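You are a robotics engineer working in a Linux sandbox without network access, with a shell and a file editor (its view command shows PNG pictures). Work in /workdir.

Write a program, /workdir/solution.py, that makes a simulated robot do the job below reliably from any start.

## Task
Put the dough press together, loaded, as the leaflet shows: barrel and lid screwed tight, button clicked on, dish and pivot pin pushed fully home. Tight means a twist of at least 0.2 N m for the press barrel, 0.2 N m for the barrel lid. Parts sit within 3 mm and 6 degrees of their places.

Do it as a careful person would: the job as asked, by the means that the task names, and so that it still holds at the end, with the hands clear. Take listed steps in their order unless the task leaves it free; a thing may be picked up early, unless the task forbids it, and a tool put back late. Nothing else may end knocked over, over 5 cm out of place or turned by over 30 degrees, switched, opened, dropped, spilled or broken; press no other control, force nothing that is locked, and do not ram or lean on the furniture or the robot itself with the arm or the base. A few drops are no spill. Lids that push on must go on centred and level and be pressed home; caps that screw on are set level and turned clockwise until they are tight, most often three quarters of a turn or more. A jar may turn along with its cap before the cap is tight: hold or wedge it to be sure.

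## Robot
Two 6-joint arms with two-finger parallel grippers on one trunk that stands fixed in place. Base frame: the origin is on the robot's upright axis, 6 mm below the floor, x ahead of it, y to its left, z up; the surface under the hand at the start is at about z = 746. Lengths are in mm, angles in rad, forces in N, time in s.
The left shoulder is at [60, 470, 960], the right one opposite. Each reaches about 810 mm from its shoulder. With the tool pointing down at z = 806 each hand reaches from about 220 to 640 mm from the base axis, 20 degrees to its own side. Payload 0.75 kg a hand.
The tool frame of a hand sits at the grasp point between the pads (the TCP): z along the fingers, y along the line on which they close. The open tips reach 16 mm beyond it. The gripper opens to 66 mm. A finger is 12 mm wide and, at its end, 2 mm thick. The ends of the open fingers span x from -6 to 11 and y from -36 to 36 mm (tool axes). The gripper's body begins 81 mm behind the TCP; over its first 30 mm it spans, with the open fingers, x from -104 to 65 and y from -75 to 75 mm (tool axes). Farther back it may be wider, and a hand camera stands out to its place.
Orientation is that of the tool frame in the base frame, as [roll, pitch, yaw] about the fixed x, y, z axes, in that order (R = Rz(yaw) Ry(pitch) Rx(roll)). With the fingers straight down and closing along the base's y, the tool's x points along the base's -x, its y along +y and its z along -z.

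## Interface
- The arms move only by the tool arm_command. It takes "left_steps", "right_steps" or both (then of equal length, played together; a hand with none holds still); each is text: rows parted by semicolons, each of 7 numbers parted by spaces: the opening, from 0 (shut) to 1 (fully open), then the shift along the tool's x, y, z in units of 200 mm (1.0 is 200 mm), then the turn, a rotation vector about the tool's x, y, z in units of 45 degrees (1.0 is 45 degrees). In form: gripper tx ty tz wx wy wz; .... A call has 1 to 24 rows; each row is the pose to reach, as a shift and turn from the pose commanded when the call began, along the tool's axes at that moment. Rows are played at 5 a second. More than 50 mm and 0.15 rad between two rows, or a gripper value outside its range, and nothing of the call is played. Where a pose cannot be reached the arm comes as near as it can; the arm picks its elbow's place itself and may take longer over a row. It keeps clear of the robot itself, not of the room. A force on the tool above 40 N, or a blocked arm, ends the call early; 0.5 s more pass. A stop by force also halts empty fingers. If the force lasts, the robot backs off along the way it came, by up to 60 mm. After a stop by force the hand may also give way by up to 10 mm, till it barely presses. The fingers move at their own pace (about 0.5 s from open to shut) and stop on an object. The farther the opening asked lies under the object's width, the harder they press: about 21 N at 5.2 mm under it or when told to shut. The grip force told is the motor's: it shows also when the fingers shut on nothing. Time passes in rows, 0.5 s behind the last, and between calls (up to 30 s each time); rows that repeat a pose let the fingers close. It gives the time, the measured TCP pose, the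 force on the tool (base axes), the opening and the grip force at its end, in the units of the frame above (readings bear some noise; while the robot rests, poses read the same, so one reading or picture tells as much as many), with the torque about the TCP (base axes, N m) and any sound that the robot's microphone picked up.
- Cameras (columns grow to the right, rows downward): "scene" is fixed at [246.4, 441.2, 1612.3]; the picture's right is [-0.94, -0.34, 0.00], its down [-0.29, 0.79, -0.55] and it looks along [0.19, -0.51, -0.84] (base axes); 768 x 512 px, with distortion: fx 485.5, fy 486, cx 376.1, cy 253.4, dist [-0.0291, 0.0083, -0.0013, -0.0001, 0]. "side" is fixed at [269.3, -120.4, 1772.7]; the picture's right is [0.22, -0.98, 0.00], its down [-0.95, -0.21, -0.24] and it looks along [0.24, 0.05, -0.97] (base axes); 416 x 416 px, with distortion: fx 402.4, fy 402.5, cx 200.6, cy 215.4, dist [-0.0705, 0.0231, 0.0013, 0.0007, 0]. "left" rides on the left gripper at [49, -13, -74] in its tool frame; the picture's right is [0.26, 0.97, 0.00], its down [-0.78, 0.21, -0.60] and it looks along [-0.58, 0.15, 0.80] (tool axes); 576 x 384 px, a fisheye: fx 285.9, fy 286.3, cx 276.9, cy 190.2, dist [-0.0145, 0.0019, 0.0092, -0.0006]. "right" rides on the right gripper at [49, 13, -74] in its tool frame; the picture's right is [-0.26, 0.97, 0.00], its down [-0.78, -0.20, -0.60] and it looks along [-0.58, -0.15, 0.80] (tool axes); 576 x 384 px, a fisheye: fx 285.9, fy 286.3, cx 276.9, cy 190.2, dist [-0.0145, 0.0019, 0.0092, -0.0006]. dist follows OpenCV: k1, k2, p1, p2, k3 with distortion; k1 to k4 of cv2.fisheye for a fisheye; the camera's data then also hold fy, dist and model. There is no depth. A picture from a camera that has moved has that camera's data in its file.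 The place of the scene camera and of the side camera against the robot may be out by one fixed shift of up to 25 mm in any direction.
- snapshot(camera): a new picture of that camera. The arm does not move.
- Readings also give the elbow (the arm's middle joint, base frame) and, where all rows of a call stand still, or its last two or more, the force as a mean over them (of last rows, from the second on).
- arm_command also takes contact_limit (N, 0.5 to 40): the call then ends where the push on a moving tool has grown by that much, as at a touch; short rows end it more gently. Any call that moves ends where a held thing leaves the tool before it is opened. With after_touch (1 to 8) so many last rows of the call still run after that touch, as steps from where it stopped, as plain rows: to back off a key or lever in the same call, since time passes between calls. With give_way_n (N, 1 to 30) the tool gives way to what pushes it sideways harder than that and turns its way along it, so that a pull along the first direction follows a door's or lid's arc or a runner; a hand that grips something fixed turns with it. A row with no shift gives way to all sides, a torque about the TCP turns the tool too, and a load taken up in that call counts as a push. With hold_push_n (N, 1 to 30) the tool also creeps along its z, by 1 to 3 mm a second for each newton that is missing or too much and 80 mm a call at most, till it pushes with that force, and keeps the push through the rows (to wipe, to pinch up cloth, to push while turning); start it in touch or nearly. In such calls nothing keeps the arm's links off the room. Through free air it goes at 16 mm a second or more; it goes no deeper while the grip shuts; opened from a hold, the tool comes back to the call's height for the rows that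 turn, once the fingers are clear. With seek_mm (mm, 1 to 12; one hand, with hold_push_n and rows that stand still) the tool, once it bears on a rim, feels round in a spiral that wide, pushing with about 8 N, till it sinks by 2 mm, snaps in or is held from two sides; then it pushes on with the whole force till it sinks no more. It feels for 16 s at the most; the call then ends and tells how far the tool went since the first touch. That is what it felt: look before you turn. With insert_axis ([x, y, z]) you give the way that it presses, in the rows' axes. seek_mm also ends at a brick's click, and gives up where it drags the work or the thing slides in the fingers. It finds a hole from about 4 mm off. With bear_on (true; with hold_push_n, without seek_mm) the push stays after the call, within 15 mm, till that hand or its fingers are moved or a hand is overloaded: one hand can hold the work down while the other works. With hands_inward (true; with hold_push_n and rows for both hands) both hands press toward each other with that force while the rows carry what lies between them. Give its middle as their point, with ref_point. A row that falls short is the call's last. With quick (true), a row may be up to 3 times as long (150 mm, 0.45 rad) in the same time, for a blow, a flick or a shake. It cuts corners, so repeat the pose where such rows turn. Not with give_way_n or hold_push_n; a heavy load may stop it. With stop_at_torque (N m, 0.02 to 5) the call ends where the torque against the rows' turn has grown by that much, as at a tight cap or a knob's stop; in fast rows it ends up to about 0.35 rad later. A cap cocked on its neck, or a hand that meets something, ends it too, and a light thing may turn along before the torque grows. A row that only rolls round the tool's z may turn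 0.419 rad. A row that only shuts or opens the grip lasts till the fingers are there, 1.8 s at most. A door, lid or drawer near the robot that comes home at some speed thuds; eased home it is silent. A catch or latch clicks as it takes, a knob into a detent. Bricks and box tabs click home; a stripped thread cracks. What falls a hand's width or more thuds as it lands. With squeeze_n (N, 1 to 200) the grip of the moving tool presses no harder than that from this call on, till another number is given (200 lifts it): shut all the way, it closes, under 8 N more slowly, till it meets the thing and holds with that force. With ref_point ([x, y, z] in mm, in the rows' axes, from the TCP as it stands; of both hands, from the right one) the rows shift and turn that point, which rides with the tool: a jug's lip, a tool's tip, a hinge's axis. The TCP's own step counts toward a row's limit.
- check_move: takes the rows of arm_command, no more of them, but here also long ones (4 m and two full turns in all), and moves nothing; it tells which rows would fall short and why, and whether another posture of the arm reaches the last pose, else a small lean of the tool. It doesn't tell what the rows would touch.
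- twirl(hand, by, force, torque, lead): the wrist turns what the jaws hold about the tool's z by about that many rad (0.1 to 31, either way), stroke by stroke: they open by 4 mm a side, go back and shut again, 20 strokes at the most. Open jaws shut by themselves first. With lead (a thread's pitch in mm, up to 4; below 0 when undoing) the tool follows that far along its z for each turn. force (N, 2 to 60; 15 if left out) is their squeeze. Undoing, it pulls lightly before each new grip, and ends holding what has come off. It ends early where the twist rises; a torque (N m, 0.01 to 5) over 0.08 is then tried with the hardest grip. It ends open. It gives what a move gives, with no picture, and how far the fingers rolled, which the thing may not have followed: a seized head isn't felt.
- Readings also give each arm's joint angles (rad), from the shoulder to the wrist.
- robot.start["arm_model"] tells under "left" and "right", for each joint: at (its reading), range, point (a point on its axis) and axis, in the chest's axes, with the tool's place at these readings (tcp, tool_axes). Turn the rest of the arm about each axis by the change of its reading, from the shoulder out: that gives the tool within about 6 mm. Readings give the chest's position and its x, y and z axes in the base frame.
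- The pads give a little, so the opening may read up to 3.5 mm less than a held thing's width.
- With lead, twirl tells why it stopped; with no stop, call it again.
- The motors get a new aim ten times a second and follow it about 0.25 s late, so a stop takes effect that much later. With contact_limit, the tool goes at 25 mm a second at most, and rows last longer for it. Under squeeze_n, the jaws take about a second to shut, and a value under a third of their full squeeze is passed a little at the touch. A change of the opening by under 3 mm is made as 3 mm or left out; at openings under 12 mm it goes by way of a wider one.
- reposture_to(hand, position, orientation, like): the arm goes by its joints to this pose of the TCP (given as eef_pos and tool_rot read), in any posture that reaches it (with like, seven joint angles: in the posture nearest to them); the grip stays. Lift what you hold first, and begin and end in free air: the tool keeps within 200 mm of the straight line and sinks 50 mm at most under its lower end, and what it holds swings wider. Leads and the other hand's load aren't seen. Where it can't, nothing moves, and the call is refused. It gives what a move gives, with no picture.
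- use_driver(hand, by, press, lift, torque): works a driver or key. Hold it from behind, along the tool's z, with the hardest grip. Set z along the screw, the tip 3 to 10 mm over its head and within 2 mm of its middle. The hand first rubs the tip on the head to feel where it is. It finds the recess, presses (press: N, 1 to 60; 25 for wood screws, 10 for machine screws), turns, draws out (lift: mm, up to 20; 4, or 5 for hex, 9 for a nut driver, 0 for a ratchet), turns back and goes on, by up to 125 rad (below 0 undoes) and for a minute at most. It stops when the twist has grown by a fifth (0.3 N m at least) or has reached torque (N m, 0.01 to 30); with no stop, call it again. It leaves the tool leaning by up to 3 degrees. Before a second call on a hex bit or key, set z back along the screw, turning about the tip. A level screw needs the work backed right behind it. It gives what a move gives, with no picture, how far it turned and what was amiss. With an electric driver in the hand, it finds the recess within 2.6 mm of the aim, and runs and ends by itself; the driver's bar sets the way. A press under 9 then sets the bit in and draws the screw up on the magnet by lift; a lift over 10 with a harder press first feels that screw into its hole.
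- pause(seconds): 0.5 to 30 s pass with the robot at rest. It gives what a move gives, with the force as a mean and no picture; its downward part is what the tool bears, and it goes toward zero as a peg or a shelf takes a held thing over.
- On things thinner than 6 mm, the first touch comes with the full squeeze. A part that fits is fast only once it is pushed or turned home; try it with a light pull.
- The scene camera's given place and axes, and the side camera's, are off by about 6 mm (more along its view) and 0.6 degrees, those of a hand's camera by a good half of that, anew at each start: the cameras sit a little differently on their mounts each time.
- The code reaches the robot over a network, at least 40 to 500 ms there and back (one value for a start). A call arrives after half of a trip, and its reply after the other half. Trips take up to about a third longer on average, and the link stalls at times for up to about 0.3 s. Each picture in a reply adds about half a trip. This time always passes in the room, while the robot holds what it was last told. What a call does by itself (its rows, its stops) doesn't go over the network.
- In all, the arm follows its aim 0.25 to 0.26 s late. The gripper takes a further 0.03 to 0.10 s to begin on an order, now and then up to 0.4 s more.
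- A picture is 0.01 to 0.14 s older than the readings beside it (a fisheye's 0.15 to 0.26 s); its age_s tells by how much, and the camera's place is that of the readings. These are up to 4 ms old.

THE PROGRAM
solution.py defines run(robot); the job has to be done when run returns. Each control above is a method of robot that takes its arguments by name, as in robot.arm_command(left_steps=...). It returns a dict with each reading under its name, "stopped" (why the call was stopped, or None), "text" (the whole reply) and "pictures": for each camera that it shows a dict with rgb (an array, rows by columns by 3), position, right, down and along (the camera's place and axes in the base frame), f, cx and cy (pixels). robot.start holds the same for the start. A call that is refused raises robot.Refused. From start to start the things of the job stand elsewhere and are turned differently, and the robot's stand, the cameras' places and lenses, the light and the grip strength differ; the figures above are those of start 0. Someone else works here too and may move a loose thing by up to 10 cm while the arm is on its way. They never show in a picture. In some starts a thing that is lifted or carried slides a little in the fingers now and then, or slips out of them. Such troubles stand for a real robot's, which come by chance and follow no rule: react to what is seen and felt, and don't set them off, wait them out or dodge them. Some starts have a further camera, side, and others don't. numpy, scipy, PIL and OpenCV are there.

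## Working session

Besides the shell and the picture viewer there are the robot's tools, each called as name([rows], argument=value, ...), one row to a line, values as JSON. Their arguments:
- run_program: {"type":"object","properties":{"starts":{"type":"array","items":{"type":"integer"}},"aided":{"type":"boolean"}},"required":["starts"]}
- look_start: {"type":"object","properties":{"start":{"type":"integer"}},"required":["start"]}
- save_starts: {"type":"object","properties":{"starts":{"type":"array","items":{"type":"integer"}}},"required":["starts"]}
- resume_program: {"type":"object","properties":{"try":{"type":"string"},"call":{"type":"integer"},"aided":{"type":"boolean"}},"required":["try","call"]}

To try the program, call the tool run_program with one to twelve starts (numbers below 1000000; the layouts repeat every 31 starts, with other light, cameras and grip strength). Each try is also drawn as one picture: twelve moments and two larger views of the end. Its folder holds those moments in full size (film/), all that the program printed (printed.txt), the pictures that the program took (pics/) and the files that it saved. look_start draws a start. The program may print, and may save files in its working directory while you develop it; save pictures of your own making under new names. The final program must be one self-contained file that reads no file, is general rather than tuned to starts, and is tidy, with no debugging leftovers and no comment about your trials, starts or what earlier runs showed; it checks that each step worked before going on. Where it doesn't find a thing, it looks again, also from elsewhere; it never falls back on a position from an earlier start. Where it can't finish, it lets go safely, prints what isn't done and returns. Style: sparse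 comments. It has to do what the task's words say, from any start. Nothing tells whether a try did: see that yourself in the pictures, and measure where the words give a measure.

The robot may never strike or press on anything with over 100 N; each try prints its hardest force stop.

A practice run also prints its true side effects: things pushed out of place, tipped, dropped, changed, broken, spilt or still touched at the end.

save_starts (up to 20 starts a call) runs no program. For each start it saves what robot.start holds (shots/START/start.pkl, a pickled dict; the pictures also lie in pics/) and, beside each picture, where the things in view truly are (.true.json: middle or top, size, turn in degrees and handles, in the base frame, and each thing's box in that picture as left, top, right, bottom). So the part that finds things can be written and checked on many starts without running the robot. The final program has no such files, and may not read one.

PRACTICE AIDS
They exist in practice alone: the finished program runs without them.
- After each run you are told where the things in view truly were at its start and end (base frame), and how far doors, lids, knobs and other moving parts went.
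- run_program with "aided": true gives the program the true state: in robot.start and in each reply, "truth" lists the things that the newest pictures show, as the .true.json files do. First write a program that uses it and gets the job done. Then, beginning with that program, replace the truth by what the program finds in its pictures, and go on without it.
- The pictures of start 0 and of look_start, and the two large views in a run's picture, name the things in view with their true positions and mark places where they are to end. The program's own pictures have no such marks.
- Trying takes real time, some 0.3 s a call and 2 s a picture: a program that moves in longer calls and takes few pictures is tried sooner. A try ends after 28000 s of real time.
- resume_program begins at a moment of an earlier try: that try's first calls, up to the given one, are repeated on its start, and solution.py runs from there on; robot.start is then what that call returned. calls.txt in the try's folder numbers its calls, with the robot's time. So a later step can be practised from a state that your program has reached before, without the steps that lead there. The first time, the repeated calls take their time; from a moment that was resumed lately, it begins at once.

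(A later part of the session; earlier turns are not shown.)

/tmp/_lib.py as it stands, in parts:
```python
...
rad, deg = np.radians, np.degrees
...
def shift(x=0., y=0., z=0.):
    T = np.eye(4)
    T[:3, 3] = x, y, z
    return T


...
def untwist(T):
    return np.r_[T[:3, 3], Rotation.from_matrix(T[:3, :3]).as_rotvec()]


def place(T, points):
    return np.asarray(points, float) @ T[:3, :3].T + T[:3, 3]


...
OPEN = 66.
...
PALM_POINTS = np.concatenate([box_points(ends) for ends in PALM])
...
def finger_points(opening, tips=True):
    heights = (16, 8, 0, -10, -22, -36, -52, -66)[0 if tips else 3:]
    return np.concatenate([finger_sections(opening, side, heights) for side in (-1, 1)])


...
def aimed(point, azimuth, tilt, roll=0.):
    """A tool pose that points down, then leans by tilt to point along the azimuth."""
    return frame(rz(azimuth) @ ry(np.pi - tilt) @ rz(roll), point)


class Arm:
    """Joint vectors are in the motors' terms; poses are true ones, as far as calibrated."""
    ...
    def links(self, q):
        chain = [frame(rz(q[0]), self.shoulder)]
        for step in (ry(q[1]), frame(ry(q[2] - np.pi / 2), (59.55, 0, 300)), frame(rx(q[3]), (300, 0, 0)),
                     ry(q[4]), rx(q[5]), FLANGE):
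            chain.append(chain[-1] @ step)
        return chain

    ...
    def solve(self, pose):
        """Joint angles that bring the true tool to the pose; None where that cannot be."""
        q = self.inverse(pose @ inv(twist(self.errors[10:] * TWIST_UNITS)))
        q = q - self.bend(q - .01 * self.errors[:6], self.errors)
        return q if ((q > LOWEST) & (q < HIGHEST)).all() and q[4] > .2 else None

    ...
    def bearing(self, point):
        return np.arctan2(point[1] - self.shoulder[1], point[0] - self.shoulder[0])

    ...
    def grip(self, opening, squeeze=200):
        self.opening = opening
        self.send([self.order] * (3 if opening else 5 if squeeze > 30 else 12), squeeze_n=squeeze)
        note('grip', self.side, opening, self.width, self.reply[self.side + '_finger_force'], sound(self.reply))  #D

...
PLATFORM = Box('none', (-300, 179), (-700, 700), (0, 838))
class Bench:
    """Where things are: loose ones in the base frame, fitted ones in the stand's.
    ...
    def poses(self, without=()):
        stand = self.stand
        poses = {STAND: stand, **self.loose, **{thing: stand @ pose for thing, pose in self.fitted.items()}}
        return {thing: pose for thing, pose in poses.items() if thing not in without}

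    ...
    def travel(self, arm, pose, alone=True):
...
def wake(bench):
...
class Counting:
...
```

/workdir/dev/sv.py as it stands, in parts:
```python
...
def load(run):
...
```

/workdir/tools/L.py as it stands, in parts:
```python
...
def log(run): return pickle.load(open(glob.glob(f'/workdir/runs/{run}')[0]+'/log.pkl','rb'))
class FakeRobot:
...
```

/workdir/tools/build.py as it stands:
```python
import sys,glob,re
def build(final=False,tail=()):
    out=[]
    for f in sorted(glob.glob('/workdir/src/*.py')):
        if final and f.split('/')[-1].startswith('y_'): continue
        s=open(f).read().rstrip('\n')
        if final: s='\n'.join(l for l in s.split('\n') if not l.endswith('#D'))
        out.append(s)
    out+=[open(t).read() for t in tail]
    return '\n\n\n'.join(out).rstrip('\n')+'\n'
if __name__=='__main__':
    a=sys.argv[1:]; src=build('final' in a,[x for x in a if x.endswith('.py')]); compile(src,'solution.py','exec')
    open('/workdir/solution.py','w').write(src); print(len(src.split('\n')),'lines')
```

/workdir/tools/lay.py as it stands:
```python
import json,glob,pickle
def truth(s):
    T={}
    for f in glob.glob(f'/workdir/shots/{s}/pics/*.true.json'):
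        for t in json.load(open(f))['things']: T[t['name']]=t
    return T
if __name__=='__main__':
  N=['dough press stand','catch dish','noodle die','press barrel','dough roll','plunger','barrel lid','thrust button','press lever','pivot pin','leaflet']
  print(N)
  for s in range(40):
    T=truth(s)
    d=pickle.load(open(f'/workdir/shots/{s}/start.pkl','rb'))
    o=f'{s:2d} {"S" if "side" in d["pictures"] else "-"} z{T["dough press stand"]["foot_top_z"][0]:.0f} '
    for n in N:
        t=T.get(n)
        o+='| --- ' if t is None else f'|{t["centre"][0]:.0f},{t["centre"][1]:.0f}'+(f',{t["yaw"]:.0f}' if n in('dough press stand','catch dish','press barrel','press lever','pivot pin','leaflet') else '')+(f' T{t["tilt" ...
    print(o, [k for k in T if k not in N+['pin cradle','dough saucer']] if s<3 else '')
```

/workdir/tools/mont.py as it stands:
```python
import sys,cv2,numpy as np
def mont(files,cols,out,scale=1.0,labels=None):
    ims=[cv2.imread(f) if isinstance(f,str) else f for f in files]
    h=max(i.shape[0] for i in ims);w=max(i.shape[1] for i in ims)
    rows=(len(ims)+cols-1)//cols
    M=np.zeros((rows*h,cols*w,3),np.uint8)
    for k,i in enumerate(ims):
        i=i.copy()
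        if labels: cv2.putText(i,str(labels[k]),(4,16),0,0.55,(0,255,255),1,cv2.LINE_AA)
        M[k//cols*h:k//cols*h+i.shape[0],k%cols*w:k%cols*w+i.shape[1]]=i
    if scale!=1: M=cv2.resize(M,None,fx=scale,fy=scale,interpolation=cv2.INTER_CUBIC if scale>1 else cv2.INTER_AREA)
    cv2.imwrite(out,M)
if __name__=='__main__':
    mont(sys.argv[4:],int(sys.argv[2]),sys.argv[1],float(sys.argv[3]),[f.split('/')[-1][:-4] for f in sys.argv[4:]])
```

```bash
cd /workdir; python3 tools/sum.py '043_*'
```

```text
043_start11 ~dis ~die ~plu sta@123 dis[0.0 0.2 0.3] dis@156 die@178 T0.32 T0.46 bar@287 dou@311 plu@337 T0.06 T0.43 lid@451 J22 but@481 lev[-0.4 -0.1 0.5] lev@511 pin[-0.6 -0.0 -0.1] pin@543 
  =dish [0.5 -21.8 24]y0t0 [15 32] die [0.2 -0.4 73]y-106t0 [65 80] barrel [0.6 0.5 101]y135t0 [63 139] dough [2.4 -0.4 100]y-57t0 [80 120] plunger [-0.3 1 148]y54t0 [120 177] lid [0.6 0.5 143]y-19t0 [133 152] button [-0.3 1 178]y-169t0 [170 187] lever [-15.9 1.1 195]y-1t0 [181 209] pin [71.7 -5.4 194]y-2t88 [182 207]
043_start12 ~bar ~lid ~die 
  !110 'stopped in row 5 (left hand): the force on the tool passed its limit at 40 N (the readings are from after the stop)') place_stand>make_stroke>glide>follow>send
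   sta@179 dis[0.2 -0.0 1.1] dis@213 die@235 T0.1 T0.38 bar@333 dou@357 
  !361 'out of reach') insert_plunger>lower>fetch>pick>take_hold>glide>follow>send
   
  !403 'out of reach') insert_plunger>lower>fetch>pick>take_hold>glide>follow>send
   
  !445 'out of reach') insert_plunger>lower>fetch>pick>take_hold>glide>follow>send
   
  !487 'out of reach') insert_plunger>lower>fetch>pick>take_hold>glide>follow>send
   
  !529 'out of reach') insert_plunger>lower>fetch>pick>take_hold>glide>follow>send
   
  !569 'out of reach') insert_plunger>lower>fetch>pick>take_hold>glide>follow>send
   
  =dish [0.4 -22 24]y-180t0 [15 32] die [0.9 -0.1 73]y0t0 [65 80] barrel [-0.1 -0.5 101]y164t0 [63 139] dough [0.9 -0.1 100]y-24t0 [80 120] plunger [118.9 -127.1 29]y-89t0 [0 57] lid [189.2 -34.2 10]y-98t0 [1 20] button [233.1 -112.2 9]y-79t0 [0 17] lever [157.9 190.4 12]y25t2 [-6 29] pin [183.2 71.9 14]y1t90 [3 26]
043_start13 ~dis ~die ~plu sta@125 dis[-1.3 -0.4 1.1] dis@160 die@182 
  !182 'the barrel is out of reach') screw_barrel_on>fetch>draw_nearer
   
  !219 'the barrel is out of reach') screw_barrel_on>fetch>draw_nearer
   
  !255 'the barrel is out of reach') screw_barrel_on>fetch>draw_nearer
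   
  !291 'the barrel is out of reach') screw_barrel_on>fetch>draw_nearer
   
  !323 'the barrel is out of reach') screw_barrel_on>fetch>draw_nearer
   
  !359 'the barrel is out of reach') screw_barrel_on>fetch>draw_nearer
   
  =dish [-0.7 -20.9 23]y-180t0 [15 32] die [-0.7 -0.3 72]y164t0 [65 79] barrel [257.3 169 29]y-93t90 [0 58] dough [-18.8 279.3 25]y-65t0 [5 45] plunger [85.5 -171.9 29]y-14t0 [0 57] lid [155.2 -144.6 10]y33t0 [0 19] button [214 -54.6 8]y-51t0 [0 16] lever [408.6 28.5 11]y-41t2 [-6 28] pin [318.7 -76.3 14]y-78t90 [2 26]
043_start14 ~plu ~bar ~die ~but sta@152 dis[-0.0 -0.3 0.3] dis@188 die@213 T0.4 bar@312 dou@337 plu@365 T0.4 lid@474 J22 J28 J35 but@509 <lev ~lev lev[1.5 -0.1 -2.8] lev@566 pin[-0.8 -0.2 0.] pin@596 
  =dish [0.3 -20.9 23]y-180t0 [15 32] die [-0 -0.4 72]y29t0 [65 79] barrel [0.7 0.3 100]y124t0 [62 138] dough [1.4 -0.4 98]y-52t0 [78 118] plunger [-0 -0.4 146]y95t0 [118 175] lid [0.7 0.3 142]y-73t0 [132 151] button [-0.7 0.4 175]y73t0 [167 183] lever [-15.6 1.3 191]y0t1 [175 207] pin [72 -5.9 193]y-4t89 [181 205]
043_start15 ~lid ~but ~bar sta@152 dis[-0.9 -0.2 0.2] dis@190 die@215 ~bar T0.41 bar@348 dou@374 plu@403 
  !475 'the lid does not come tight') screw_lid_on
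   T0.43 lid@553 J22 but@587 <lev ~lev 
  !605 'stopped in row 5 (right hand): the held thing left the tool') lay_lever_in>fetch_lever>fetch>set_aside>pick>glide>follow>send
   ~lev lev[0.6 -0.4 -1.7] lev@691 pin[-0.8 -0.9 -0.1] pin@722 
  =dish [-1.1 -23.5 23]y0t0 [15 32] die [-0.6 -0.9 72]y135t0 [65 79] barrel [0.2 -0.2 100]y-63t0 [62 138] dough [-2.6 0 99]y-61t0 [79 119] plunger [-0.4 0.6 147]y36t0 [119 176] lid [0.2 -0.2 142]y-158t0 [132 151] button [-0.4 0.6 176]y164t0 [168 185] lever [-16.1 0.5 192]y-1t0 [178 207] pin [71.3 -7.1 193]y-4t88 [180 206]
043_start16 ~plu ~plu sta@127 dis[-0.9 0.1 0.5] dis@163 die@188 T0.39 bar@289 dou@313 plu@338 
  !362 'stopped in row 4 (right hand): the force on the tool passed its limit at 40 N (the readings are from after the stop)') screw_lid_on>lower>feed>glide>follow>send
   ~lid T0.55 lid@510 J22 but@543 ~lev lev[-0.5 -0.4 -1.5] lev@595 pin[-1.2 -1.4 -0.3] pin[-1.0 -0.3 -0.2] pin@644 
  =dish [-0.3 -23.9 23]y-180t0 [15 32] die [0.4 0.3 72]y-149t0 [65 79] barrel [0.4 0.3 100]y-149t0 [62 138] dough [1.4 -1.5 99]y-49t0 [79 119] plunger [0.4 0.3 147]y113t0 [118 175] lid [0.4 0.3 142]y77t0 [132 151] button [-0.4 -0.2 175]y-121t0 [167 184] lever [-15.7 0.8 192]y0t1 [176 207] pin [71.7 -6 193]y-3t89 [180 206]
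043_start17 ~bar ~lid ~die sta@128 dis[1.5 -0.2 0.6] dis@161 die@186 ~bar T0.51 bar@289 dou@313 plu@343 ~lid T0.4 lid@457 J22 but@493 ~lev lev[-0.2 -0.1 -1.1] lev@542 c9 pin[0.7 -0.3 -0.2] pin@595 
  =dish [1.6 -21.5 24]y-180t0 [15 32] die [0.1 -0.5 73]y-61t0 [65 80] barrel [0.1 -0.5 101]y117t0 [63 139] dough [0.1 -0.5 100]y-22t0 [80 120] plunger [-0.9 -0.6 148]y60t0 [120 177] lid [0.1 -0.5 142]y96t0 [133 152] button [-0.9 -0.6 177]y103t0 [169 186] lever [-15 0.4 193]y0t0 [179 208] pin [71.7 -6.6 193]y0t89 [180 206]
043_start18 sta@76 dis[-0.2 -0.7 0.0] dis@114 die@137 <bar <bar ~bar T0.41 bar@285 dou@310 c4 plu@343 T0.39 lid@444 J22 but@476 <lev ~lev lev[-1.5 -0.2 -2.0] lev@534 pin[-0.5 -0.4 -0.0] pin@564 
  =dish [-0.1 -22 23]y-180t0 [15 32] die [0.6 -0.1 72]y120t0 [65 79] barrel [-0.1 0.7 100]y-124t0 [62 138] dough [-1.5 0.7 99]y-93t0 [79 119] plunger [-0.1 0.7 148]y-2t0 [119 176] lid [-0.1 0.7 142]y-140t0 [132 151] button [-0.1 0.7 177]y-64t0 [168 185] lever [-16.4 1.4 193]y-1t0 [179 207] pin [71.3 -5.7 193]y-3t89 [180 206]
043_start19 ~dis 
  !52 'the dish is not where it was') place_stand>set_aside>pick>take_hold
   ~die ~plu ~dis sta@190 dis[-0.9 0.2 0.5] dis@226 die@253 T0.39 bar@355 dou@380 plu@408 T0.41 lid@511 J22 but@543 ~lev lev[-0.3 -0.5 -2.5] lev@594 pin[-0.5 -0.1 -0.1] pin@625 
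  =dish [0.3 -21.4 24]y-180t0 [15 32] die [-0.6 0.5 73]y-15t0 [65 80] barrel [-0.6 0.5 101]y-120t0 [63 139] dough [-0.7 1.9 99]y-67t0 [79 119] plunger [-0.6 0.5 147]y18t0 [119 176] lid [-0.6 0.5 143]y-94t0 [133 152] button [-0.6 0.5 176]y40t0 [168 184] lever [-16.7 -1.4 192]y1t1 [176 208] pin [71.4 -5.1 194]y-2t89 [181 207]
043_start20 ~bar ~plu ~but ~die ~bar ~die sta@199 dis[-0.1 -0.2 0.6] dis@237 c12 die@294 T0.41 bar@395 dou@420 plu@454 ~lid T0.35 lid@571 J22 but@602 ~lev lev[-0.1 -0.4 -0.9] lev@652 pin[-1.1 -0.7 -0.5] pin@684 
  =dish [-0.4 -21.1 24]y0t0 [15 32] die [-1 -0 73]y62t0 [65 80] barrel [-1 -0 101]y-108t0 [63 139] dough [0.1 1.9 99]y-57t0 [79 119] plunger [-0.2 0.5 147]y-122t0 [119 176] lid [-1 -0 142]y46t0 [133 152] button [-1 -0 176]y-93t0 [168 185] lever [-16 1 192]y-1t1 [177 208] pin [70.8 -5.9 194]y-4t89 [181 206]
043_start21 ~bar 
  !59 'stopped in row 8 (left hand): the held thing left the tool') place_stand>set_aside>set_down>travel>follow>send
   ~bar ~lid ~bar sta@171 dis[-0.0 -0.2 0.8] dis@206 die@229 T0.45 bar@328 dou@354 plu@382 ~lid T0.38 lid@501 J22 but@532 ~lev lev[0.1 -0.5 -1.9] lev@579 pin[-0.7 -0.2 -0.4] pin@613 
  =dish [0.5 -21.5 24]y0t0 [15 32] die [-0.8 -0.2 73]y138t0 [65 80] barrel [0.6 0.1 101]y133t0 [63 139] dough [0.6 0.1 99]y-64t0 [79 119] plunger [-0.2 0.7 147]y74t0 [119 176] lid [0.6 0.1 142]y112t0 [133 152] button [-0.2 0.7 176]y-121t0 [168 184] lever [-16 0.5 192]y0t1 [177 208] pin [71.6 -5.5 193]y-2t88 [180 207]
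043_start22 ~bar ~but ~plu ~plu sta@176 dis[-0.7 -0.0 0.7] dis@211 die@234 
  !236 'the barrel is not where it was') screw_barrel_on>fetch>pick>take_hold
   
  !288 'the barrel is not to be seen') take_stock>look_around>locate
   
  !340 'the barrel is not to be seen') take_stock>look_around>locate
   
  !394 'the barrel is not to be seen') take_stock>look_around>locate
   
  !444 'the barrel is not to be seen') take_stock>look_around>locate
   
  !496 'the barrel is not to be seen') take_stock>look_around>locate
   
  =dish [-0.5 -21.7 24]y0t0 [15 32] die [-0.2 0.3 73]y65t0 [65 80] barrel [-147.7 -100.6 29]y46t90 [-6 65] dough [-73.3 176.5 25]y-60t0 [5 45] plunger [190.3 -137.9 29]y150t0 [0 57] lid [42 -269.9 10]y-17t0 [0 19] button [-161.4 79.5 9]y-120t0 [0 17] lever [275.2 -140.6 12]y-63t2 [-6 29] pin [165.1 -234.5 14]y-83t90 [3 26]
```

```bash
cd /workdir; awk '$1>=357 && $1<=362' runs/043_start12/out.txt | cut -c1-420; echo; awk '$1>=100 && $1<=112' runs/043_start12/out.txt | cut -c1-260
```

```text
357 CHECKPOINT load_dough 691.70 cpu 50.20
357 ===== the plunger
357 FETCH plunger left tilt -0.00 cost 0.06 seat 0.03 0.03
358 travel left [236.99  18.29 827.16] q [-1.21  0.62  1.45 -0.    1.03  0.02] vias 2 miss [-0.4   1.3   0.32] w 65.90 
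359   fit ['plunger'] score 0.78 n 92 moved [-0.38 -0.34  0.21] [-0.08  0.06  0.  ]
360 glide left [236.61  17.95 821.38] miss [-0.35 -1.22  1.14] [-0.32 -0.22  0.1 ] F [-1.2  5.4  3.1] [0.22 0.13 0.02] w 65.90 
361 STOP 
361 TROUBLE Stopped('the left arm stopped: out of reach') insert_plunger>lower>fetch>pick>take_hold>glide>follow>send
362 glide left [236.99  18.29 827.16] miss [3.11 0.54 3.58] [-0.64 -0.14 -0.13] F [-1.   0.7 -4.4] [-0.2  -0.13  0.03] w 30.00 

100 glide left [313.81 227.8  784.43] miss [-0.19 -0.5   0.87] [-0.25 -0.03  0.22] F [ 0.5 -0.8  2.4] [-0.01  0.18 -0.14] w 0.00 
101 glide left [313.81 227.8  759.43] miss [ 0.09 -0.68  0.6 ] [-0.24 -0.   -0.23] F [-4.1  2.7  3.7] [-0.09  0.17 -0.16] w 0.00 
101 TRUE stand [409.66 130.79 734.  ] -178.00 tilt 0
102 glide left [306.37 188.22 759.48] miss [ 0.42  4.17 -2.68] [0.46 0.34 0.12] F [-3.1  9.1  4.1] [ 0.03  0.13 -0.16] w 0.00 
102 pushed [ 0.42  4.17 -2.68] [-0.25 -2.5   1.61]
102 TRUE stand [411.98 120.18 734.  ] -172.00 tilt 0
103 glide left [301.25 150.3  761.12] miss [-1.52  4.3  -3.93] [0.52 0.42 0.05] F [-5.6  9.6  4.5] [ 0.12  0.06 -0.14] w 0.00 
103 pushed [-1.78  1.79 -2.32] [ 0.81 -3.58  3.  ]
103 TRUE stand [417.9 105.6 734. ] -161.00 tilt 0
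104 glide left [304.3  113.54 762.53] miss [-3.7   4.08 -3.82] [ 0.84  0.45 -0.1 ] F [-7.2 10.   4.7] [-0.02 -0.11  0.08] w 0.00 
104 pushed [-2.89  0.5  -0.81] [ 2.55 -3.88  3.49]
104 TRUE stand [424.99  92.92 734.  ] -150.00 tilt 0
105 glide left [311.98  87.08 763.01] miss [-5.72  2.97 -4.73] [ 0.8   0.71 -0.57] F [-8.4 10.   3.6] [-0.01 -0.08  0.06] w 0.00 
105 pushed [-3.17 -0.91 -1.24] [ 4.45 -3.33  4.24]
105 TRUE stand [431.63  84.27 734.  ] -141.00 tilt 0
106 glide left [323.52  62.59 763.73] miss [-6.29  2.36 -2.92] [ 0.78  0.96 -0.31] F [-11.   11.3   4.8] [-0.01  0.02  0.1 ] w 0.00 
106 pushed [-1.84 -0.97  1.32] [ 5.56 -2.75  3.44]
106 TRUE stand [442.    77.05 734.  ] -133.00 tilt 0
107 STOP stopped in row 5 (left hand): the force on the tool passed its limit at 40 N (the readings are from after the stop); the commanded pose is now the measured one
109 glide left [321.43  53.3  760.1 ] miss [ 4.41 -2.79 10.96] [-1.02 -1.    0.27] F [ 5.3 -6.7 -3.1] [ 0.07  0.14 -0.12] w 0.00 
110 glide left [321.43  53.3  805.1 ] miss [ 2.55 -1.09 10.61] [-1.25 -0.9   0.65] F [-0.2  0.6 -5.2] [-0.15 -0.17  0.07] w 0.00 
110 TROUBLE Stopped('the left arm stopped: stopped in row 5 (left hand): the force on the tool passed its limit at 40 N (the readings are from after the stop); the commanded pose is now the measured one') place_stand>make_stroke>glide>follow>send
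111 glide left [321.43  53.3  805.1 ] miss [ 3.   -2.45 11.55] [-1.12 -0.72  0.18] F [-5.8  6.3  1.9] [-0.15 -0.1   0.1 ] w 0.00 
112 glide right [ 380.   -440.    964.19] miss [ 0.25 -0.24  0.7 ] [-0.04 -0.08 -0.09] F [ 0.  -1.5  0.6] [-0.02  0.19 -0.01] w 65.90 
```

```bash
cd /workdir; cat src/l_stand.py src/c_hand.py
```

```text
# ---------------------------------------------------------------- bringing the stand within reach of both hands
# It is too heavy to lift: shut fingers tow it by its ring, or turn it by a push near a corner.

WORK_PLACE, LEEWAY = np.array([390., 35., -78.]), np.array([35., 70., 38.])
BALANCE, FOOT_SPREAD = np.array([33., -3, 0]), 80.
FOOTPRINT = Box('none', (-60, 105), (-75, 65), (-999, 999))
CORNERS = np.array(list(itertools.product((-60, 105), (-75, 65), [0], [1])))
# Points on the base's sides, and the inward direction there.
PUSH_POINTS = [((x, y, 8), (0, -np.sign(y), 0)) for x in (-44, 89) for y in (-75, 65)]
PUSH_POINTS += [((x, y, 8), (-np.sign(x), 0, 0)) for x in (-60, 105) for y in (-59, 49)]


class Stroke:
    """The stand's poses during one push, with the fingertips' place at each."""

    def __init__(self, poses, tips):
        self.poses, self.tips = np.concatenate([poses[:1], poses]), tips
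        self.checks, self.arm, self.attitude = np.linspace(0, len(poses), 5).astype(int), None, None

    def zones(self):
        return [(STAND, pose) for pose in self.poses[::-2]] + [(FINGERS, tool) for tool in moved(self.attitude, self.tips[::3])]

    def gaps(self, points):
        """How far each point lies from the stand before the stroke, and at the least from stand and fingers during it."""
        gaps = FOOTPRINT.gap((points - self.poses[self.checks, None, :3, 3]) @ self.poses[self.checks, :3, :3])
        return gaps[0], np.minimum(gaps, norm(points[:, :2] - self.tips[self.checks, None, :2], axis=-1) - 16).min(0)

    def choose_hand(self, bench):
        """Chooses the arm and the tool's attitude that suit the stroke best, and gives their cost."""
        options, ends, ways = [], self.tips[[0, -1]], unit(self.tips[[1, -1]] - self.tips[[0, -2]])
        for arm in bench.arms:
            attitudes = rz(arm.bearing(ends[0])) @ PUSHING
            costs = strain(arm, moved(attitudes, np.r_[self.tips[::-4], ends[:1], ends + UP * HOVER][:, None])).max(0)
            costs += 12 * np.maximum(.2 - attitudes[:, :3, 2] @ ways.T, 0).max(1) ** 2 + 20 * np.maximum(.9 + attitudes[:, 2, 2], 0)
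            options += [(cost, arm, attitude) for cost, attitude in zip(costs, attitudes) if cost < 9]
        for cost, self.arm, self.attitude in sorted(options, key=first):
            if self.misses(bench, bench.loose):
                return cost
        return np.inf

    def misses(self, bench, obstacles):
        return all(bench.clearance(self.arm, self.arm.solve(moved(self.attitude, self.tips[i])), 0,
                                   {**obstacles, STAND: self.poses[i], COLUMN: self.poses[i]}, [STAND]) > 11 for i in self.checks)


PUSHING = np.array([aimed((0, 0, 0), *rad(angles)) @ shift(-3.6, 0, -16)
                    for angles in itertools.product(range(-88, 89, 22), (2, 14, 24, 34, 45), (0, -45, 45))])


def tow(stand, goal):
    step, lever = np.r_[goal - stand[:2, 3], 0], -stand[:3, :3] @ BALANCE
    shares, askew = np.linspace(0, 1, 2 + int(norm(step) / 8)), np.angle(complex(*step[:2]) / complex(*lever[:2]))
    fading = np.exp(-shares * norm(step) * norm(lever) / (FOOT_SPREAD ** 2 + lever @ lever))
    poses = moved(stand @ rz(askew - 2 * np.arctan(np.tan(askew / 2) * fading)), np.outer(shares, step))
    return Stroke(poses, np.r_[poses[:, :3, 3], poses[-1:, :3, 3] + 9 * unit(step)] + 49 * UP)


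def shove(stand, point, inward, angle):
    leverage = np.cross(point - BALANCE, inward)[2]
    centre = shift(*BALANCE + np.cross(UP, inward) * FOOT_SPREAD ** 2 / leverage)
    poses = stand @ centre @ rz(np.sign(leverage) * np.linspace(0, angle, 2 + int(angle / .05))) @ inv(centre)
    return Stroke(poses, np.r_[[place(stand, point - 18 * inward)], poses[:, :3] @ np.r_[point - 4 * inward, 1]])


def strokes_from(stand):
    goals = [WORK_PLACE[:2] + offset for offset in itertools.product((-20, 0, 20, 50), (-50, -20, 10, 40, 70))]
    goals += list(stand[:2, 3] + circle(8, 45)[:, :2])
    return ([tow(stand, goal) for goal in goals if norm(goal - stand[:2, 3]) > 15]
            + [shove(stand, *np.array(push, float), rad(angle)) for push in PUSH_POINTS for angle in (18, 35, 55)])


def misplacement(stand):
    x, y, yaw = np.r_[stand[:2, 3], deg(heading(stand))] - WORK_PLACE
    return abs(np.array([x, y, wrap(yaw, 360)])) / LEEWAY


def can_pass_on(bench, thing):
    """Whether there is a spot on the table where both arms can take the thing."""
    return any(len({grip[1] for grip in grips(bench, thing, spot)}) == 2 for spot in free_spots(bench, thing, [], MIDWAY)[:40])


def work_cost(bench, poses):
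    """How awkward the assembly would be with the stand as it is supposed to be."""
    bench.fitted, cost = {}, screwing(bench, 165)[0]
    for thing, seat in SEATS.items():
        if thing in (DISH, DOUGH, LEVER, PIN) and cost < np.inf:
            seated, least = seating(bench, thing)
            nearer = min(bench.arms, key=lambda arm: norm(arm.shoulder - poses[thing][:3, 3]))
            workable = any(seated(nearer, grasp)[0] < 3 for grasp in thing.grasps) or can_pass_on(bench, thing)
            detour = least + (2.5 if workable else 20)
            cost += min((price / 4 + min(seated(arm, grasp)[0], detour) for price, arm, grasp, _ in grips(bench, thing, poses[thing])),
                        default=np.inf if thing in HOLDERS else detour)
        bench.fitted[thing] = seat
    return cost


def plan_strokes(bench, fixed):
    """A best-first search for strokes that end with the stand well placed; each comes with the things in its way."""
    points = [place(pose, thing.points) for thing, pose in bench.loose.items()]
    things, firsts, points = list(bench.loose), np.cumsum([0] + [len(each) for each in points[:-1]]), np.concatenate(points)
    movable, queue, order, visited = [thing for thing in things if thing not in fixed], [], itertools.count(), set()

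    def add(cost, plan, stage):
        off = misplacement(plan[-1][0].poses[-1] if plan else bench.stand)
        guess = min(off[:2] @ off[:2], 2.5 + .2 * norm(off[:2])) + min(off[2] ** 2, 2.6 * off[2])
        if cost < np.inf:
            heapq.heappush(queue, (cost + guess, next(order), cost, plan, stage))

    add(0, [], 'reached')
    while queue and len(visited) < 250:
        _, _, cost, plan, stage = heapq.heappop(queue)
        stand = plan[-1][0].poses[-1] if plan else bench.stand
        supposed, cell = bench.supposing(stand, movable), tuple(np.r_[stand[:2, 3] / 18, heading(stand) / .2].round())
        if stage == 'done':
            note('PLAN', cost, len(visited), *[('tow' if s.tips[0][2] > bench.table + 30 else 'shove', *np.r_[s.poses[-1][:2, 3], deg(heading(s.poses[-1]))].round().astype(int).tolist(), *[t.name for t in near]) for s, near in plan])  #D
            return plan
        if stage == 'final':
            lane = min(footprint_gap(LANE, stand, place(bench.loose[thing], thing.points)).min() for thing in fixed)
            add(cost + (max(work_cost(supposed, bench.loose) - 3.5, 0) / 2 if lane > 8 else np.inf), plan, 'done')
        elif stage == 'proposed' and cell not in visited:
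            add(cost + plan[-1][0].choose_hand(supposed) / 2, plan, 'reached')
        elif cell not in visited:
            visited.add(cell)
            if misplacement(stand).max() < 1.4:
                add(cost, plan, 'final')
            cleared = [thing for _, near in plan for thing in near]
            for stroke in strokes_from(stand):
                before, during = (np.minimum.reduceat(gaps, firsts) for gaps in stroke.gaps(points))
                near = {thing: gap for thing, was, gap in zip(things, before, during) if gap < min(20, was - 2)}
                price = sum(.4 * (thing not in cleared) if thing in movable else (20 - gap) / 4 + 20 * (gap < 5) for thing, gap in near.items())
                overhang = bench.ground.gap(CORNERS @ stroke.poses[:, :3].transpose(0, 2, 1)).max(1)
                price += max(overhang.max() - max(overhang[0], 8), 0) / 4
                add(cost + 1.8 + price, plan + [(stroke, [thing for thing in near if thing in movable])], 'proposed')
    raise Blocked('no way to move the stand')


def make_stroke(bench, stroke):
    arm, attitude = stroke.arm, stroke.attitude
    note('hand', arm.side, attitude[:3, 2])  #D
    arm.opening = OPEN / 2
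    bench.travel(arm, moved(attitude, stroke.tips[0] + UP * HOVER))
    tools, lead = moved(attitude, place(sight(bench, arm) @ inv(stroke.poses[0]), stroke.tips)), np.zeros(3)
    arm.opening = 0
    arm.glide(shift(z=25) @ tools[0], 5, .6)
    arm.glide(tools[0], 6)
    tell(STAND)  #D
    try:
        for part in np.array_split(tools[1:], 1 + len(tools) // 4):
            miss = arm.glide(moved(part[-1], lead), 6) + lead
            lead = np.clip(lead - .6 * miss, [-15, -15, -14], 15)
            note('pushed', miss, lead); tell(STAND)  #D
            if norm(miss) > 28:
                break
    finally:
        done = norm(tools[:, :3, 3] - arm.tool()[:3, 3], axis=1).argmin()
        bench.calibration.disturb(15, .3, stroke.poses[done] @ inv(stroke.poses[0]))
        arm.relax()
        back = moved(arm.tool(), 4 * unit(stroke.tips[-2] - stroke.tips[-1]))
        arm.haven = shift(z=HOVER) @ back
        arm.glide(back)
        arm.glide(arm.haven, 12, .3)
    note('EXPECTED', stroke.poses[-1][:2, 3], deg(heading(stroke.poses[-1]))); tell(STAND)  #D
    if not measure_stand(bench, [arm, arm.partner], 1):
        raise Trouble('the stand is not where it was put')


def place_stand(bench):
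    stuck = []
    for _ in range(16):
        fixed = [thing for thing in bench.loose if thing not in MOVABLE] + stuck
        plan = plan_strokes(bench, fixed)
        goal = plan[-1][0].poses[-1] if plan else bench.stand
        zones = [zone for stroke, _ in plan for zone in stroke.zones()] + [(LANE, goal)]
        if not plan:
            break
        stroke, near = plan[0]
        try:
            for thing, pose in bench.poses([STAND, *fixed]).items():
                if thing in near or not stroke.misses(bench, {thing: pose}):
                    set_aside(bench, thing, zones, pose[:2, 3])
        except Blocked:
            if thing not in bench.loose:
                raise
            stuck.append(thing)
            continue
        make_stroke(bench, stroke)
        stuck = []
    else:
        raise Trouble('the stand does not come to its place')
    for thing, pose in bench.poses([STAND, DISH, *fixed]).items():
        if footprint_gap(LANE, goal, place(pose, thing.points)).min() < 12:
            set_aside(bench, thing, zones, pose[:2, 3])
    for arm in bench.arms:
        measure_stand(bench, [arm], 3, 6)
# ---------------------------------------------------------------- the hand

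# Cross-sections of a finger in the tool frame: z, x from, x to, y from, y to (y beyond its pad).
FINGER = np.array([(16, -1.1, 8.3, 0, 2.5), (-25, -15.7, 17, 3.8, 19.7), (-54, -27, 27, 7, 28), (-81, -27, 27, 7, 30)])
FINGER_EDGES = [((-1.8, .06, 14), (-23.9, 6.1, -48), (-1, 0, 0)), ((.8, -.13, 16), (6.4, -.13, 16), (0, 0, 1)),
                ((7.51, 4.67, -28), (10.04, 6.13, -41.5), (-1, 0, 0)), ((11.6, 6.47, -44.3), (17.9, 7.4, -51.1), (-1, 0, 0)),
                ((4, 7.52, -55.44), (16, 7.52, -55.44), (0, 0, 1)), ((9.17, 3.74, 13), (16.92, 19.66, -25), (1, 1, 0))]
PALM = [((-25, 30), (-75, 75), (-105, -81)), ((-110, -25), (-25, 25), (-145, -81)),
        ((30, 65), (-28, 28), (-100, -70)), ((-33, 33), (-30, 30), (-220, -105))]
OPEN = 66.
PAD = shift(3.6, 0, 11)


def finger_sections(opening, side, heights):
    x0, x1, y0, y1 = (np.interp(-np.array(heights), -FINGER[:, 0], FINGER[:, i]) for i in range(1, 5))
    return np.concatenate([np.c_[x, side * (y + opening / 2), heights] for x in (x0, (x0 + x1) / 2, x1) for y in (y0, y1)])


def finger_edges(opening):
    return [Wire('dark', *((np.array(ends) + [0, opening / 2, 0]) * [1, side, 1]), np.array(away) * [1, side, 1])
            for *ends, away in FINGER_EDGES for side in (-1, 1)]


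@functools.lru_cache(64)
def finger_solids(opening):
    return [Hull(finger_sections(opening, side, (16, -25, -54, -68))) for side in (-1, 1)]


def box_points(ends, pitch=20):
    grid = np.array(list(itertools.product(*(np.linspace(a, b, 2 + int((b - a) / pitch)) for a, b in ends))))
    return grid[((grid == grid.min(0)) | (grid == grid.max(0))).any(1)]


PALM_POINTS = np.concatenate([box_points(ends) for ends in PALM])


@functools.lru_cache(64)
def finger_points(opening, tips=True):
    heights = (16, 8, 0, -10, -22, -36, -52, -66)[0 if tips else 3:]
    return np.concatenate([finger_sections(opening, side, heights) for side in (-1, 1)])
```

```bash
cd /workdir; cat tools/L.py; python3 - <<'EOF'
import sys,pickle; sys.path.insert(0,'/workdir/tools')
from L import *
L=pickle.load(open('/workdir/runs/043_start12/log.pkl','rb'))
for l in L:
    if l[0]=='move' and ('out of reach' in l[5]['text'] or l[5]['stopped']):
        print(l[1],l[2],l[3],l[4]); print(l[5]['text'][:1500]); print()
        n=globals().get('n',0)+1
        if n==2: break
EOF
```

```text
import os; os.environ['OMP_NUM_THREADS']=os.environ['OPENBLAS_NUM_THREADS']='1'
import sys,pickle,glob,json,time; sys.path[:0]=['/workdir/tools']
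import build as _b
_s=_b.build(); open('/tmp/_lib.py','w').write(_s); exec(compile(_s,'/tmp/_lib.py','exec'),globals())
from mont import mont
from lay import truth
np.set_printoptions(precision=2,suppress=True,linewidth=170)
def snaps(run): return [l for l in pickle.load(open(glob.glob(f'/workdir/runs/{run}*')[0]+'/log.pkl','rb')) if l[0]=='snap']
def rpose(r,h): return frame(Rotation.from_euler('xyz',r[h+'_tool_rot']).as_matrix(),r[h+'_eef_pos'])
def draw(pic,fits,sc=3,box=None,size=None,flip=True):
    fits=fits if isinstance(fits,list) else [fits]
    U=np.concatenate([(f.outline if hasattr(f,'outline') else f).pixels for f in fits]+[np.zeros((0,2))])
    if box is None: box=(*np.maximum(U.min(0)-10,0),*np.minimum(U.max(0)+10,pic.size)) if len(U) else (0,0,*pic.size)
    if size: sc=size/max(box[2]-box[0],box[3]-box[1])
    im=cv2.resize((255*(pic.data['rgb'][:,:,::-1]/255.)**.7).astype(np.uint8),None,fx=sc,fy=sc,interpolation=cv2.INTER_CUBIC)
    for f in fits:
        o=f.outline if hasattr(f,'outline') else f
        for j,(u,kd) in enumerate(zip(o.pixels,o.kind)):
            good=hasattr(f,'miss') and len(f.miss)==len(o.pixels) and abs(f.miss[j])<1.2 and f.trust[j]>.08
            cv2.circle(im,tuple(int(v) for v in (u+.5)*sc*16-8),16,((0,255,0) if kd!='crease' else (255,255,0)) if good else (255,0,255),-1,cv2.LINE_AA,4)
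    b=(np.array(box)*sc).astype(int); im=im[b[1]:b[3],b[0]:b[2]]
    return (im[::-1,::-1] if flip else im).copy()
def bundle(make,par,views,free,rounds=6,R=3,sig=.8,spread=(10,10,10,5,5,5),step=3.1,quiet=False):
    """views: dict(p=Picture,T=pose in cam,T0=prior,b=blockers,kw=extra args of make,g=group id sharing a pose correction)"""
    Pr=np.diag(1/(np.array(spread,float)*[1,1,1,1.75,1.75,1.75])**2); m=len(free)
    for v in views: v.setdefault('T0',v['T'])
    for it in range(rounds):
        H=np.eye(m)*.5; g=np.zeros(m); G={}; tot=[]
        for i,v in enumerate(views):
            kw=v.get('kw',{}); p,T=v['p'],v['T']; sh=make(par,**kw); S=Outline(p,sh,T,v.get('b',()),step)
            if len(S.points)<5: continue
            pos,w=S.candidates(p,R); eye=inv(T)[:3,3]
            f=lambda T,P:((p.project(place(T,P))-S.pixels)*S.normal).sum(1)
            A=np.array([(f(T@twist(d*TWIST_UNITS*1e-3),S.points)-f(T@twist(-d*TWIST_UNITS*1e-3),S.points))/2e-3 for d in np.eye(6)]).T; B=[]
            for k in free:
                P2=np.concatenate([e[0] for s in make({**par,k:par[k]+1e-4},**kw) for e in s.edges(eye,step)])
                B.append(f(T,P2[S.keep])/1e-4 if len(P2)==len(S.keep) else np.zeros(len(A)))
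            B=np.array(B).T; B[np.abs(B)>60]=0
            q=w/(1+(pos/sig)**2)**2; r=pos[np.arange(len(q)),q.argmax(1)]; q=q.max(1); tot.append(((abs(r)<1.2)&(q>.08)).mean()); q=q/sig**2
            e=G.setdefault(v.get('g',i),dict(aa=Pr.copy(),ab=0,ar=-Pr@(untwist(inv(v['T0'])@T)/TWIST_UNITS),v=[]))
            e['aa']+=A.T@(A*q[:,None]); e['ab']+=A.T@(B*q[:,None]); e['ar']+=A.T@(q*r); e['v'].append(v)
            H+=B.T@(B*q[:,None]); g+=B.T@(q*r)
        for e in G.values(): e['i']=inv(e['aa']); H-=e['ab'].T@e['i']@e['ab']; g-=e['ab'].T@e['i']@e['ar']
        d=np.linalg.solve(H,g)
        for k,x in zip(free,d): par[k]+=x
        for e in G.values():
            for v in e['v']: v['T']=v['T']@twist(e['i']@(e['ar']-e['ab']@d)*TWIST_UNITS)
    if not quiet: print('inl %.2f'%np.mean(tot),' '.join(f'{k}={par[k]:.2f}({s:.2f})' for k,s in zip(free,np.sqrt(np.diag(inv(H))))))
def log(run): return pickle.load(open(glob.glob(f'/workdir/runs/{run}')[0]+'/log.pkl','rb'))
class FakeRobot:
    def __init__(s,n): s.start=pickle.load(open(f'/workdir/shots/{n}/start.pkl','rb'))
def P(l):
    d=dict(l[3])
    if isinstance(d['rgb'],bytes): d['rgb']=cv2.imdecode(np.frombuffer(d['rgb'],np.uint8),1)
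    return Picture(d)
def shots(run): return [l for l in log(run) if l[0]=='snap']
left [-0.92  0.61  1.82 -0.58  0.41  1.83] [[-0.92  0.61  1.78 -0.58  0.41  1.82]
 [-0.92  0.63  1.76 -0.56  0.42  1.8 ]
 [-0.92  0.64  1.73 -0.55  0.44  1.78]
 [-0.92  0.65  1.7  -0.53  0.45  1.76]
 [-0.92  0.66  1.68 -0.52  0.46  1.75]
 [-0.92  0.66  1.68 -0.52  0.46  1.75]] [-0.93  0.65  1.74 -0.53  0.46  1.76]
t: 217.7
left_eef_pos: [323.7, 42.2, 762.2]
left_tool_rot: [2.856, 0.307, 0.852]
left_contact_force: [3.3, -3.8, -0.2]
left_moment: [0.08, 0.19, -0.03]
left_gripper_width: 0.0
left_finger_force: 0.1
left_joint angles: [0.929, 0.646, 0.0, 1.742, 0.531, 0.457, -1.763]
left_elbow: [197.0, 287.1, 1164.1]
right_eef_pos: [374.8, -443.9, 964.1]
right_tool_rot: [3.129, 0.14, 3.112]
right_contact_force: [1.0, 0.5, 1.0]
right_moment: [-0.01, 0.15, 0.02]
right_gripper_width: 65.9
right_finger_force: 0.0
right_joint angles: [0.086, -0.175, 0.0, 2.1, -0.003, 1.077, 0.115]
right_elbow: [66.1, -468.8, 1266.0]
left joints allow a turn about the tool's z of: [1.222, -4.712]
chest position: [0.0, -0.1, 960.1]
chest axes: [[1.0, 0.0, 0.0], [0.0, 1.0, 0.0], [0.0, 0.0, 1.0]]
stops so far: 1, the hardest at 40 N
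stopped in row 5 (left hand): the force on the tool passed its limit at 40 N (the readings are from after the stop); the commanded pose is now the measured one

left [-0.87  0.63  1.22  0.    1.25  0.3 ] [[-0.87  0.63  1.21 -0.    1.25  0.38]
 [-0.87  0.63  1.21 -0.    1.25  0.45]
 [-0.87  0.63  1.21 -0.    1.25  0.52]
 [-0.87  0.63  1.21 -0.    1.25  0.59]
 [-0.87  0.63  1.21 -0.    1.25  0.66]
 [-0.87  0.63  1.21 -0.    1.25  0.73]
 [-0.87  0.63  1.21 -0.    1.25  0.8 ]
 [-0.87  0.63  1.21 -0.    1.25  0.87]
 [-0.87  0.63  1.21 -0.    1.25  0.94]
 [-0.87  0.63  1.21 -0.    1.25  1.01]
 [-0.87  0.63  1.21 -0.    1.25  1.08]
 [-0.87  0.63  1.21 -0.    1.25  1.15]
 [-0.87  0.63  1.21 -0.    1.25  1.22]
 [-0.87  0.63  1.21 -0.    1.25  1.29]
 [-0.87  0.63  1.21 -0.    1.25  1.36]
 [-0.87  0.63  1.21 -0.    1.25  1.43]
 [-0.87  0.63  1.21 -0.    1.25  1.5 ]
 [-0.87  0.63  1.21 -0.    1.25  1.57]
 [-0.87  0.63  1.21 -0.    1.25  1.57]] [-0.87  0.63  1.22  0.    1.25  1.56]
t: 612.8
left_eef_pos: [396.8, 72.1, 883.2]
left_tool_rot: [3.105, 0.0, 0.714]
left_contact_force: [0.5, 0.9, 1.4]
left_moment: [-0.35, -0.4, 0.0]
left_gripper_width: 57.2
left_finger_force: 31.8
left_joint angles: [0.869, 0.635, 0.0, 1.216, -0.002, 1.253, -1.56]
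left_elbow: [206.0, 297.0, 1166.0]
right_eef_pos: [375.0, -442.0, 962.9]
right_tool_rot: [3.126, 0.141, 3.112]
right_contact_force: [1.6, 0.9, 0.9]
right_moment: [-0.03, 0.2, -0.05]
right_gripper_width: 65.9
right_finger_force: 0.0
right_joint angles: [0.089, -0.173, 0.0, 2.103, 0.0, 1.07, 0.117]
right_elbow: [67.0, -468.9, 1266.0]
left joints allow a turn about the tool's z of: [1.396, -4.538]
chest position: [-0.1, -0.0, 960.1]
chest axes: [[1.0, 0.0, 0.0001], [0.0, 1.0, -0.0001], [-0.0001, 0.0001, 1.0]]
stops so far: 1, the hardest at 40 N
stopped in row 19 (left hand): the torque grew by the amount asked; the commanded pose is now the measured one
```

```bash
cd /workdir; python3 - <<'EOF'
import sys,pickle; sys.path.insert(0,'/workdir/tools')
from L import *
L=pickle.load(open('/workdir/runs/043_start12/log.pkl','rb'))
a=Arm(FakeRobot(0),'left')
for l in L:
    if l[0]=='move' and ('out of reach' in l[5]['text']):
        print(l[1],[a.links(q)[-1][:3,3].round(1).tolist() for q in l[3]],l[5]['left_eef_pos'],l[5]['left_tool_rot']); print([x for x in l[5]['text'].split('\n') if 'reach' in x]); print()
EOF
awk '$1>=107 && $1<=125' runs/043_start12/out.txt | grep -v "calibration" | cut -c1-200 | head -20; grep -h -B1 -A1 "out of reach" runs/0[0-3]*/out.txt | grep -i "row\|robot" | head
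```

```text
left [[232.2, 5.6, 818.2], [234.0, 6.4, 811.8], [234.1, 6.6, 805.4], [234.2, 6.8, 798.9], [234.4, 7.1, 792.5], [234.4, 7.1, 792.5]] [232.8, 6.7, 807.5] [-3.142, 0.042, 1.908]
["left hand out of reach, approached as far as the arm can: row 3 (row 3: the arm would meet the robot's body; short by 4.0 mm and 0.0 rad)"]

left [[234.2, 6.2, 816.3], [234.4, 6.1, 808.5], [234.7, 6.0, 800.7], [234.9, 6.0, 792.9], [234.9, 6.0, 792.9]] [232.7, 6.7, 807.6] [3.14, 0.037, 1.904]
["left hand out of reach, approached as far as the arm can: row 3 (row 3: the arm would meet the robot's body; short by 9.0 mm and 0.0 rad)"]

left [[235.3, 6.8, 816.5], [235.2, 6.8, 808.5], [235.1, 6.8, 800.5], [235.0, 6.9, 792.6], [235.0, 6.9, 792.6]] [234.2, 8.4, 806.1] [3.14, 0.042, 1.904]
["left hand out of reach, approached as far as the arm can: row 3 (row 3: the arm would meet the robot's body; short by 7.0 mm and 0.0 rad)"]

left [[234.1, 7.1, 816.0], [234.2, 7.1, 808.3], [234.4, 7.2, 800.7], [234.6, 7.3, 793.0], [234.6, 7.3, 793.0]] [232.8, 7.9, 808.4] [-3.141, 0.04, 1.909]
["left hand out of reach, approached as far as the arm can: row 3 (row 3: the arm would meet the robot's body; short by 9.0 mm and 0.0 rad)"]

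left [[232.7, 6.7, 816.5], [232.7, 6.5, 808.6], [232.7, 6.2, 800.8], [232.7, 6.0, 793.0], [232.7, 6.0, 793.0]] [233.2, 7.4, 811.2] [3.14, 0.037, 1.904]
["left hand out of reach, approached as far as the arm can: row 2 (row 2: the arm would meet the robot's body; short by 5.0 mm and 0.0 rad)"]

left [[232.5, 6.1, 815.7], [232.5, 6.1, 807.9], [232.5, 6.0, 800.1], [232.6, 5.9, 792.3], [232.6, 5.9, 792.3]] [233.0, 7.0, 810.9] [3.14, 0.044, 1.904]
["left hand out of reach, approached as far as the arm can: row 2 (row 2: the arm would meet the robot's body; short by 5.0 mm and 0.0 rad)"]

107 STOP stopped in row 5 (left hand): the force on the tool passed its limit at 40 N (the readings are from after the stop); the commanded pose is now the measured one
109 glide left [321.43  53.3  760.1 ] miss [ 4.41 -2.79 10.96] [-1.02 -1.    0.27] F [ 5.3 -6.7 -3.1] [ 0.07  0.14 -0.12] w 0.00 
110 glide left [321.43  53.3  805.1 ] miss [ 2.55 -1.09 10.61] [-1.25 -0.9   0.65] F [-0.2  0.6 -5.2] [-0.15 -0.17  0.07] w 0.00 
110 TROUBLE Stopped('the left arm stopped: stopped in row 5 (left hand): the force on the tool passed its limit at 40 N (the readings are from after the stop); the commanded pose is now the measured o
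111 glide left [321.43  53.3  805.1 ] miss [ 3.   -2.45 11.55] [-1.12 -0.72  0.18] F [-5.8  6.3  1.9] [-0.15 -0.1   0.1 ] w 0.00 
112 glide right [ 380.   -440.    964.19] miss [ 0.25 -0.24  0.7 ] [-0.04 -0.08 -0.09] F [ 0.  -1.5  0.6] [-0.02  0.19 -0.01] w 65.90 
114 travel left [268.2   76.78 917.12] q [-1.36  0.22  1.94  0.88  0.8  -1.76] vias 0 miss [ 0.06  0.3  -1.08] w 65.90 
115   fit ['stand'] score 0.77 n 567 moved [3.5  2.72 0.46] [-0.08 -0.01  0.07]
116 travel left [399.32 214.22 917.12] q [-0.39  0.16  2.04 -0.9   0.76  1.6 ] vias 0 miss [ 0.56  1.25 -1.48] w 65.90 
117   fit ['stand'] score 0.80 n 588 moved [0.19 0.06 0.24] [ 0.08  0.   -0.36]
118 travel left [380.   440.   964.07] q [-0.12 -0.17  2.1   0.02  1.   -0.2 ] vias 0 miss [-0.17 -0.17 -0.72] w 65.90 
120 travel right [ 419.65 -102.94  914.59] q [ 0.57  0.39  1.69  0.85  0.84 -1.48] vias 0 miss [ 0.76 -0.4  -0.44] w 65.90 
121   fit ['stand'] score 0.80 n 545 moved [-0.05 -0.05 -0.12] [-0.15 -0.14 -0.68]
122 travel right [281.69  15.69 914.59] q [ 1.33  0.46  1.58 -0.78  0.89  1.48] vias 0 miss [ 0.59 -0.9  -0.24] w 65.90 
123   fit ['stand'] score 0.84 n 582 moved [ 0.48  0.2  -0.03] [-0.04  0.3  -0.25]
124 travel right [407.99 -68.43 957.69] q [0.85 0.42 1.36 0.   1.08 0.06] vias 0 miss [-0.64  0.38 -1.19] w 65.90 
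<run_path>.Trouble: the left arm stopped: stopped in row 22 (left hand): the held thing left the tool; the commanded pose is now the measured one
<run_path>.Trouble: the right arm stopped: stopped in row 11 (right hand): the held thing left the tool; the commanded pose is now the measured one
<run_path>.Trouble: the left arm stopped: stopped in row 6 (left hand): the force on the tool passed its limit at 40 N (the readings are from after the stop); the commanded pose is now the measured one
<run_path>.Trouble: the left arm stopped: stopped in row 3 (left hand): the held thing left the tool; the commanded pose is now the measured one
```

```bash
cd /workdir; cat > dev/t_body.py <<'EOF'
def run(robot):
    robot = Counting(robot)
    bench = Bench(robot); wake(bench); out = []
    for arm in bench.arms:
        rng = np.random.default_rng(1); poses = []
        while len(poses) < 130:
            p = np.array([rng.uniform(185, 290), -arm.sign * rng.uniform(-150, 400), 745])
            T = aimed(p, arm.bearing(p) + rng.uniform(-1.6, 1.6), rad(rng.choice([0, 0, 12, 22, 32, 45, 55, -15, -30])), 0)
            if arm.solve(T) is not None and arm.solve(shift(z=130) @ T) is not None:
                gap = min(PLATFORM.gap(place(T, PALM_POINTS)).min(), PLATFORM.gap(place(T, finger_points(OPEN))).min())
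                if gap < 15: poses.append(T)
        bench.travel(arm, aimed((300, -200 * arm.sign, 1000), 0, 0))
        for mode, (now, then) in enumerate(((66, 66), (66, 20), (20, 20))):
            arm.grip(now)
            for T in poses[:130 if mode == 0 else 25]:
                origin = inv(arm.links(arm.order)[-1])
                rows = [np.r_[then / OPEN, untwist(origin @ P) / np.repeat([200, np.pi / 4], 3)] for P in (shift(z=130) @ T, T)]
                try:
                    r = robot.check_move(**{arm.side + '_steps': ';'.join(' '.join(f'{v:.6f}' for v in row) for row in rows)})
                    out.append((arm.side, mode, T, r['text']))
                except robot.Refused as e:
                    out.append((arm.side, mode, T, 'REFUSED ' + str(e)))
    pickle.dump(out, open('body.pkl', 'wb'))
    print(out[0][3], out[1][3], r.keys())
EOF
python3 tools/build.py dev/t_body.py
```

```text
2294 lines
```

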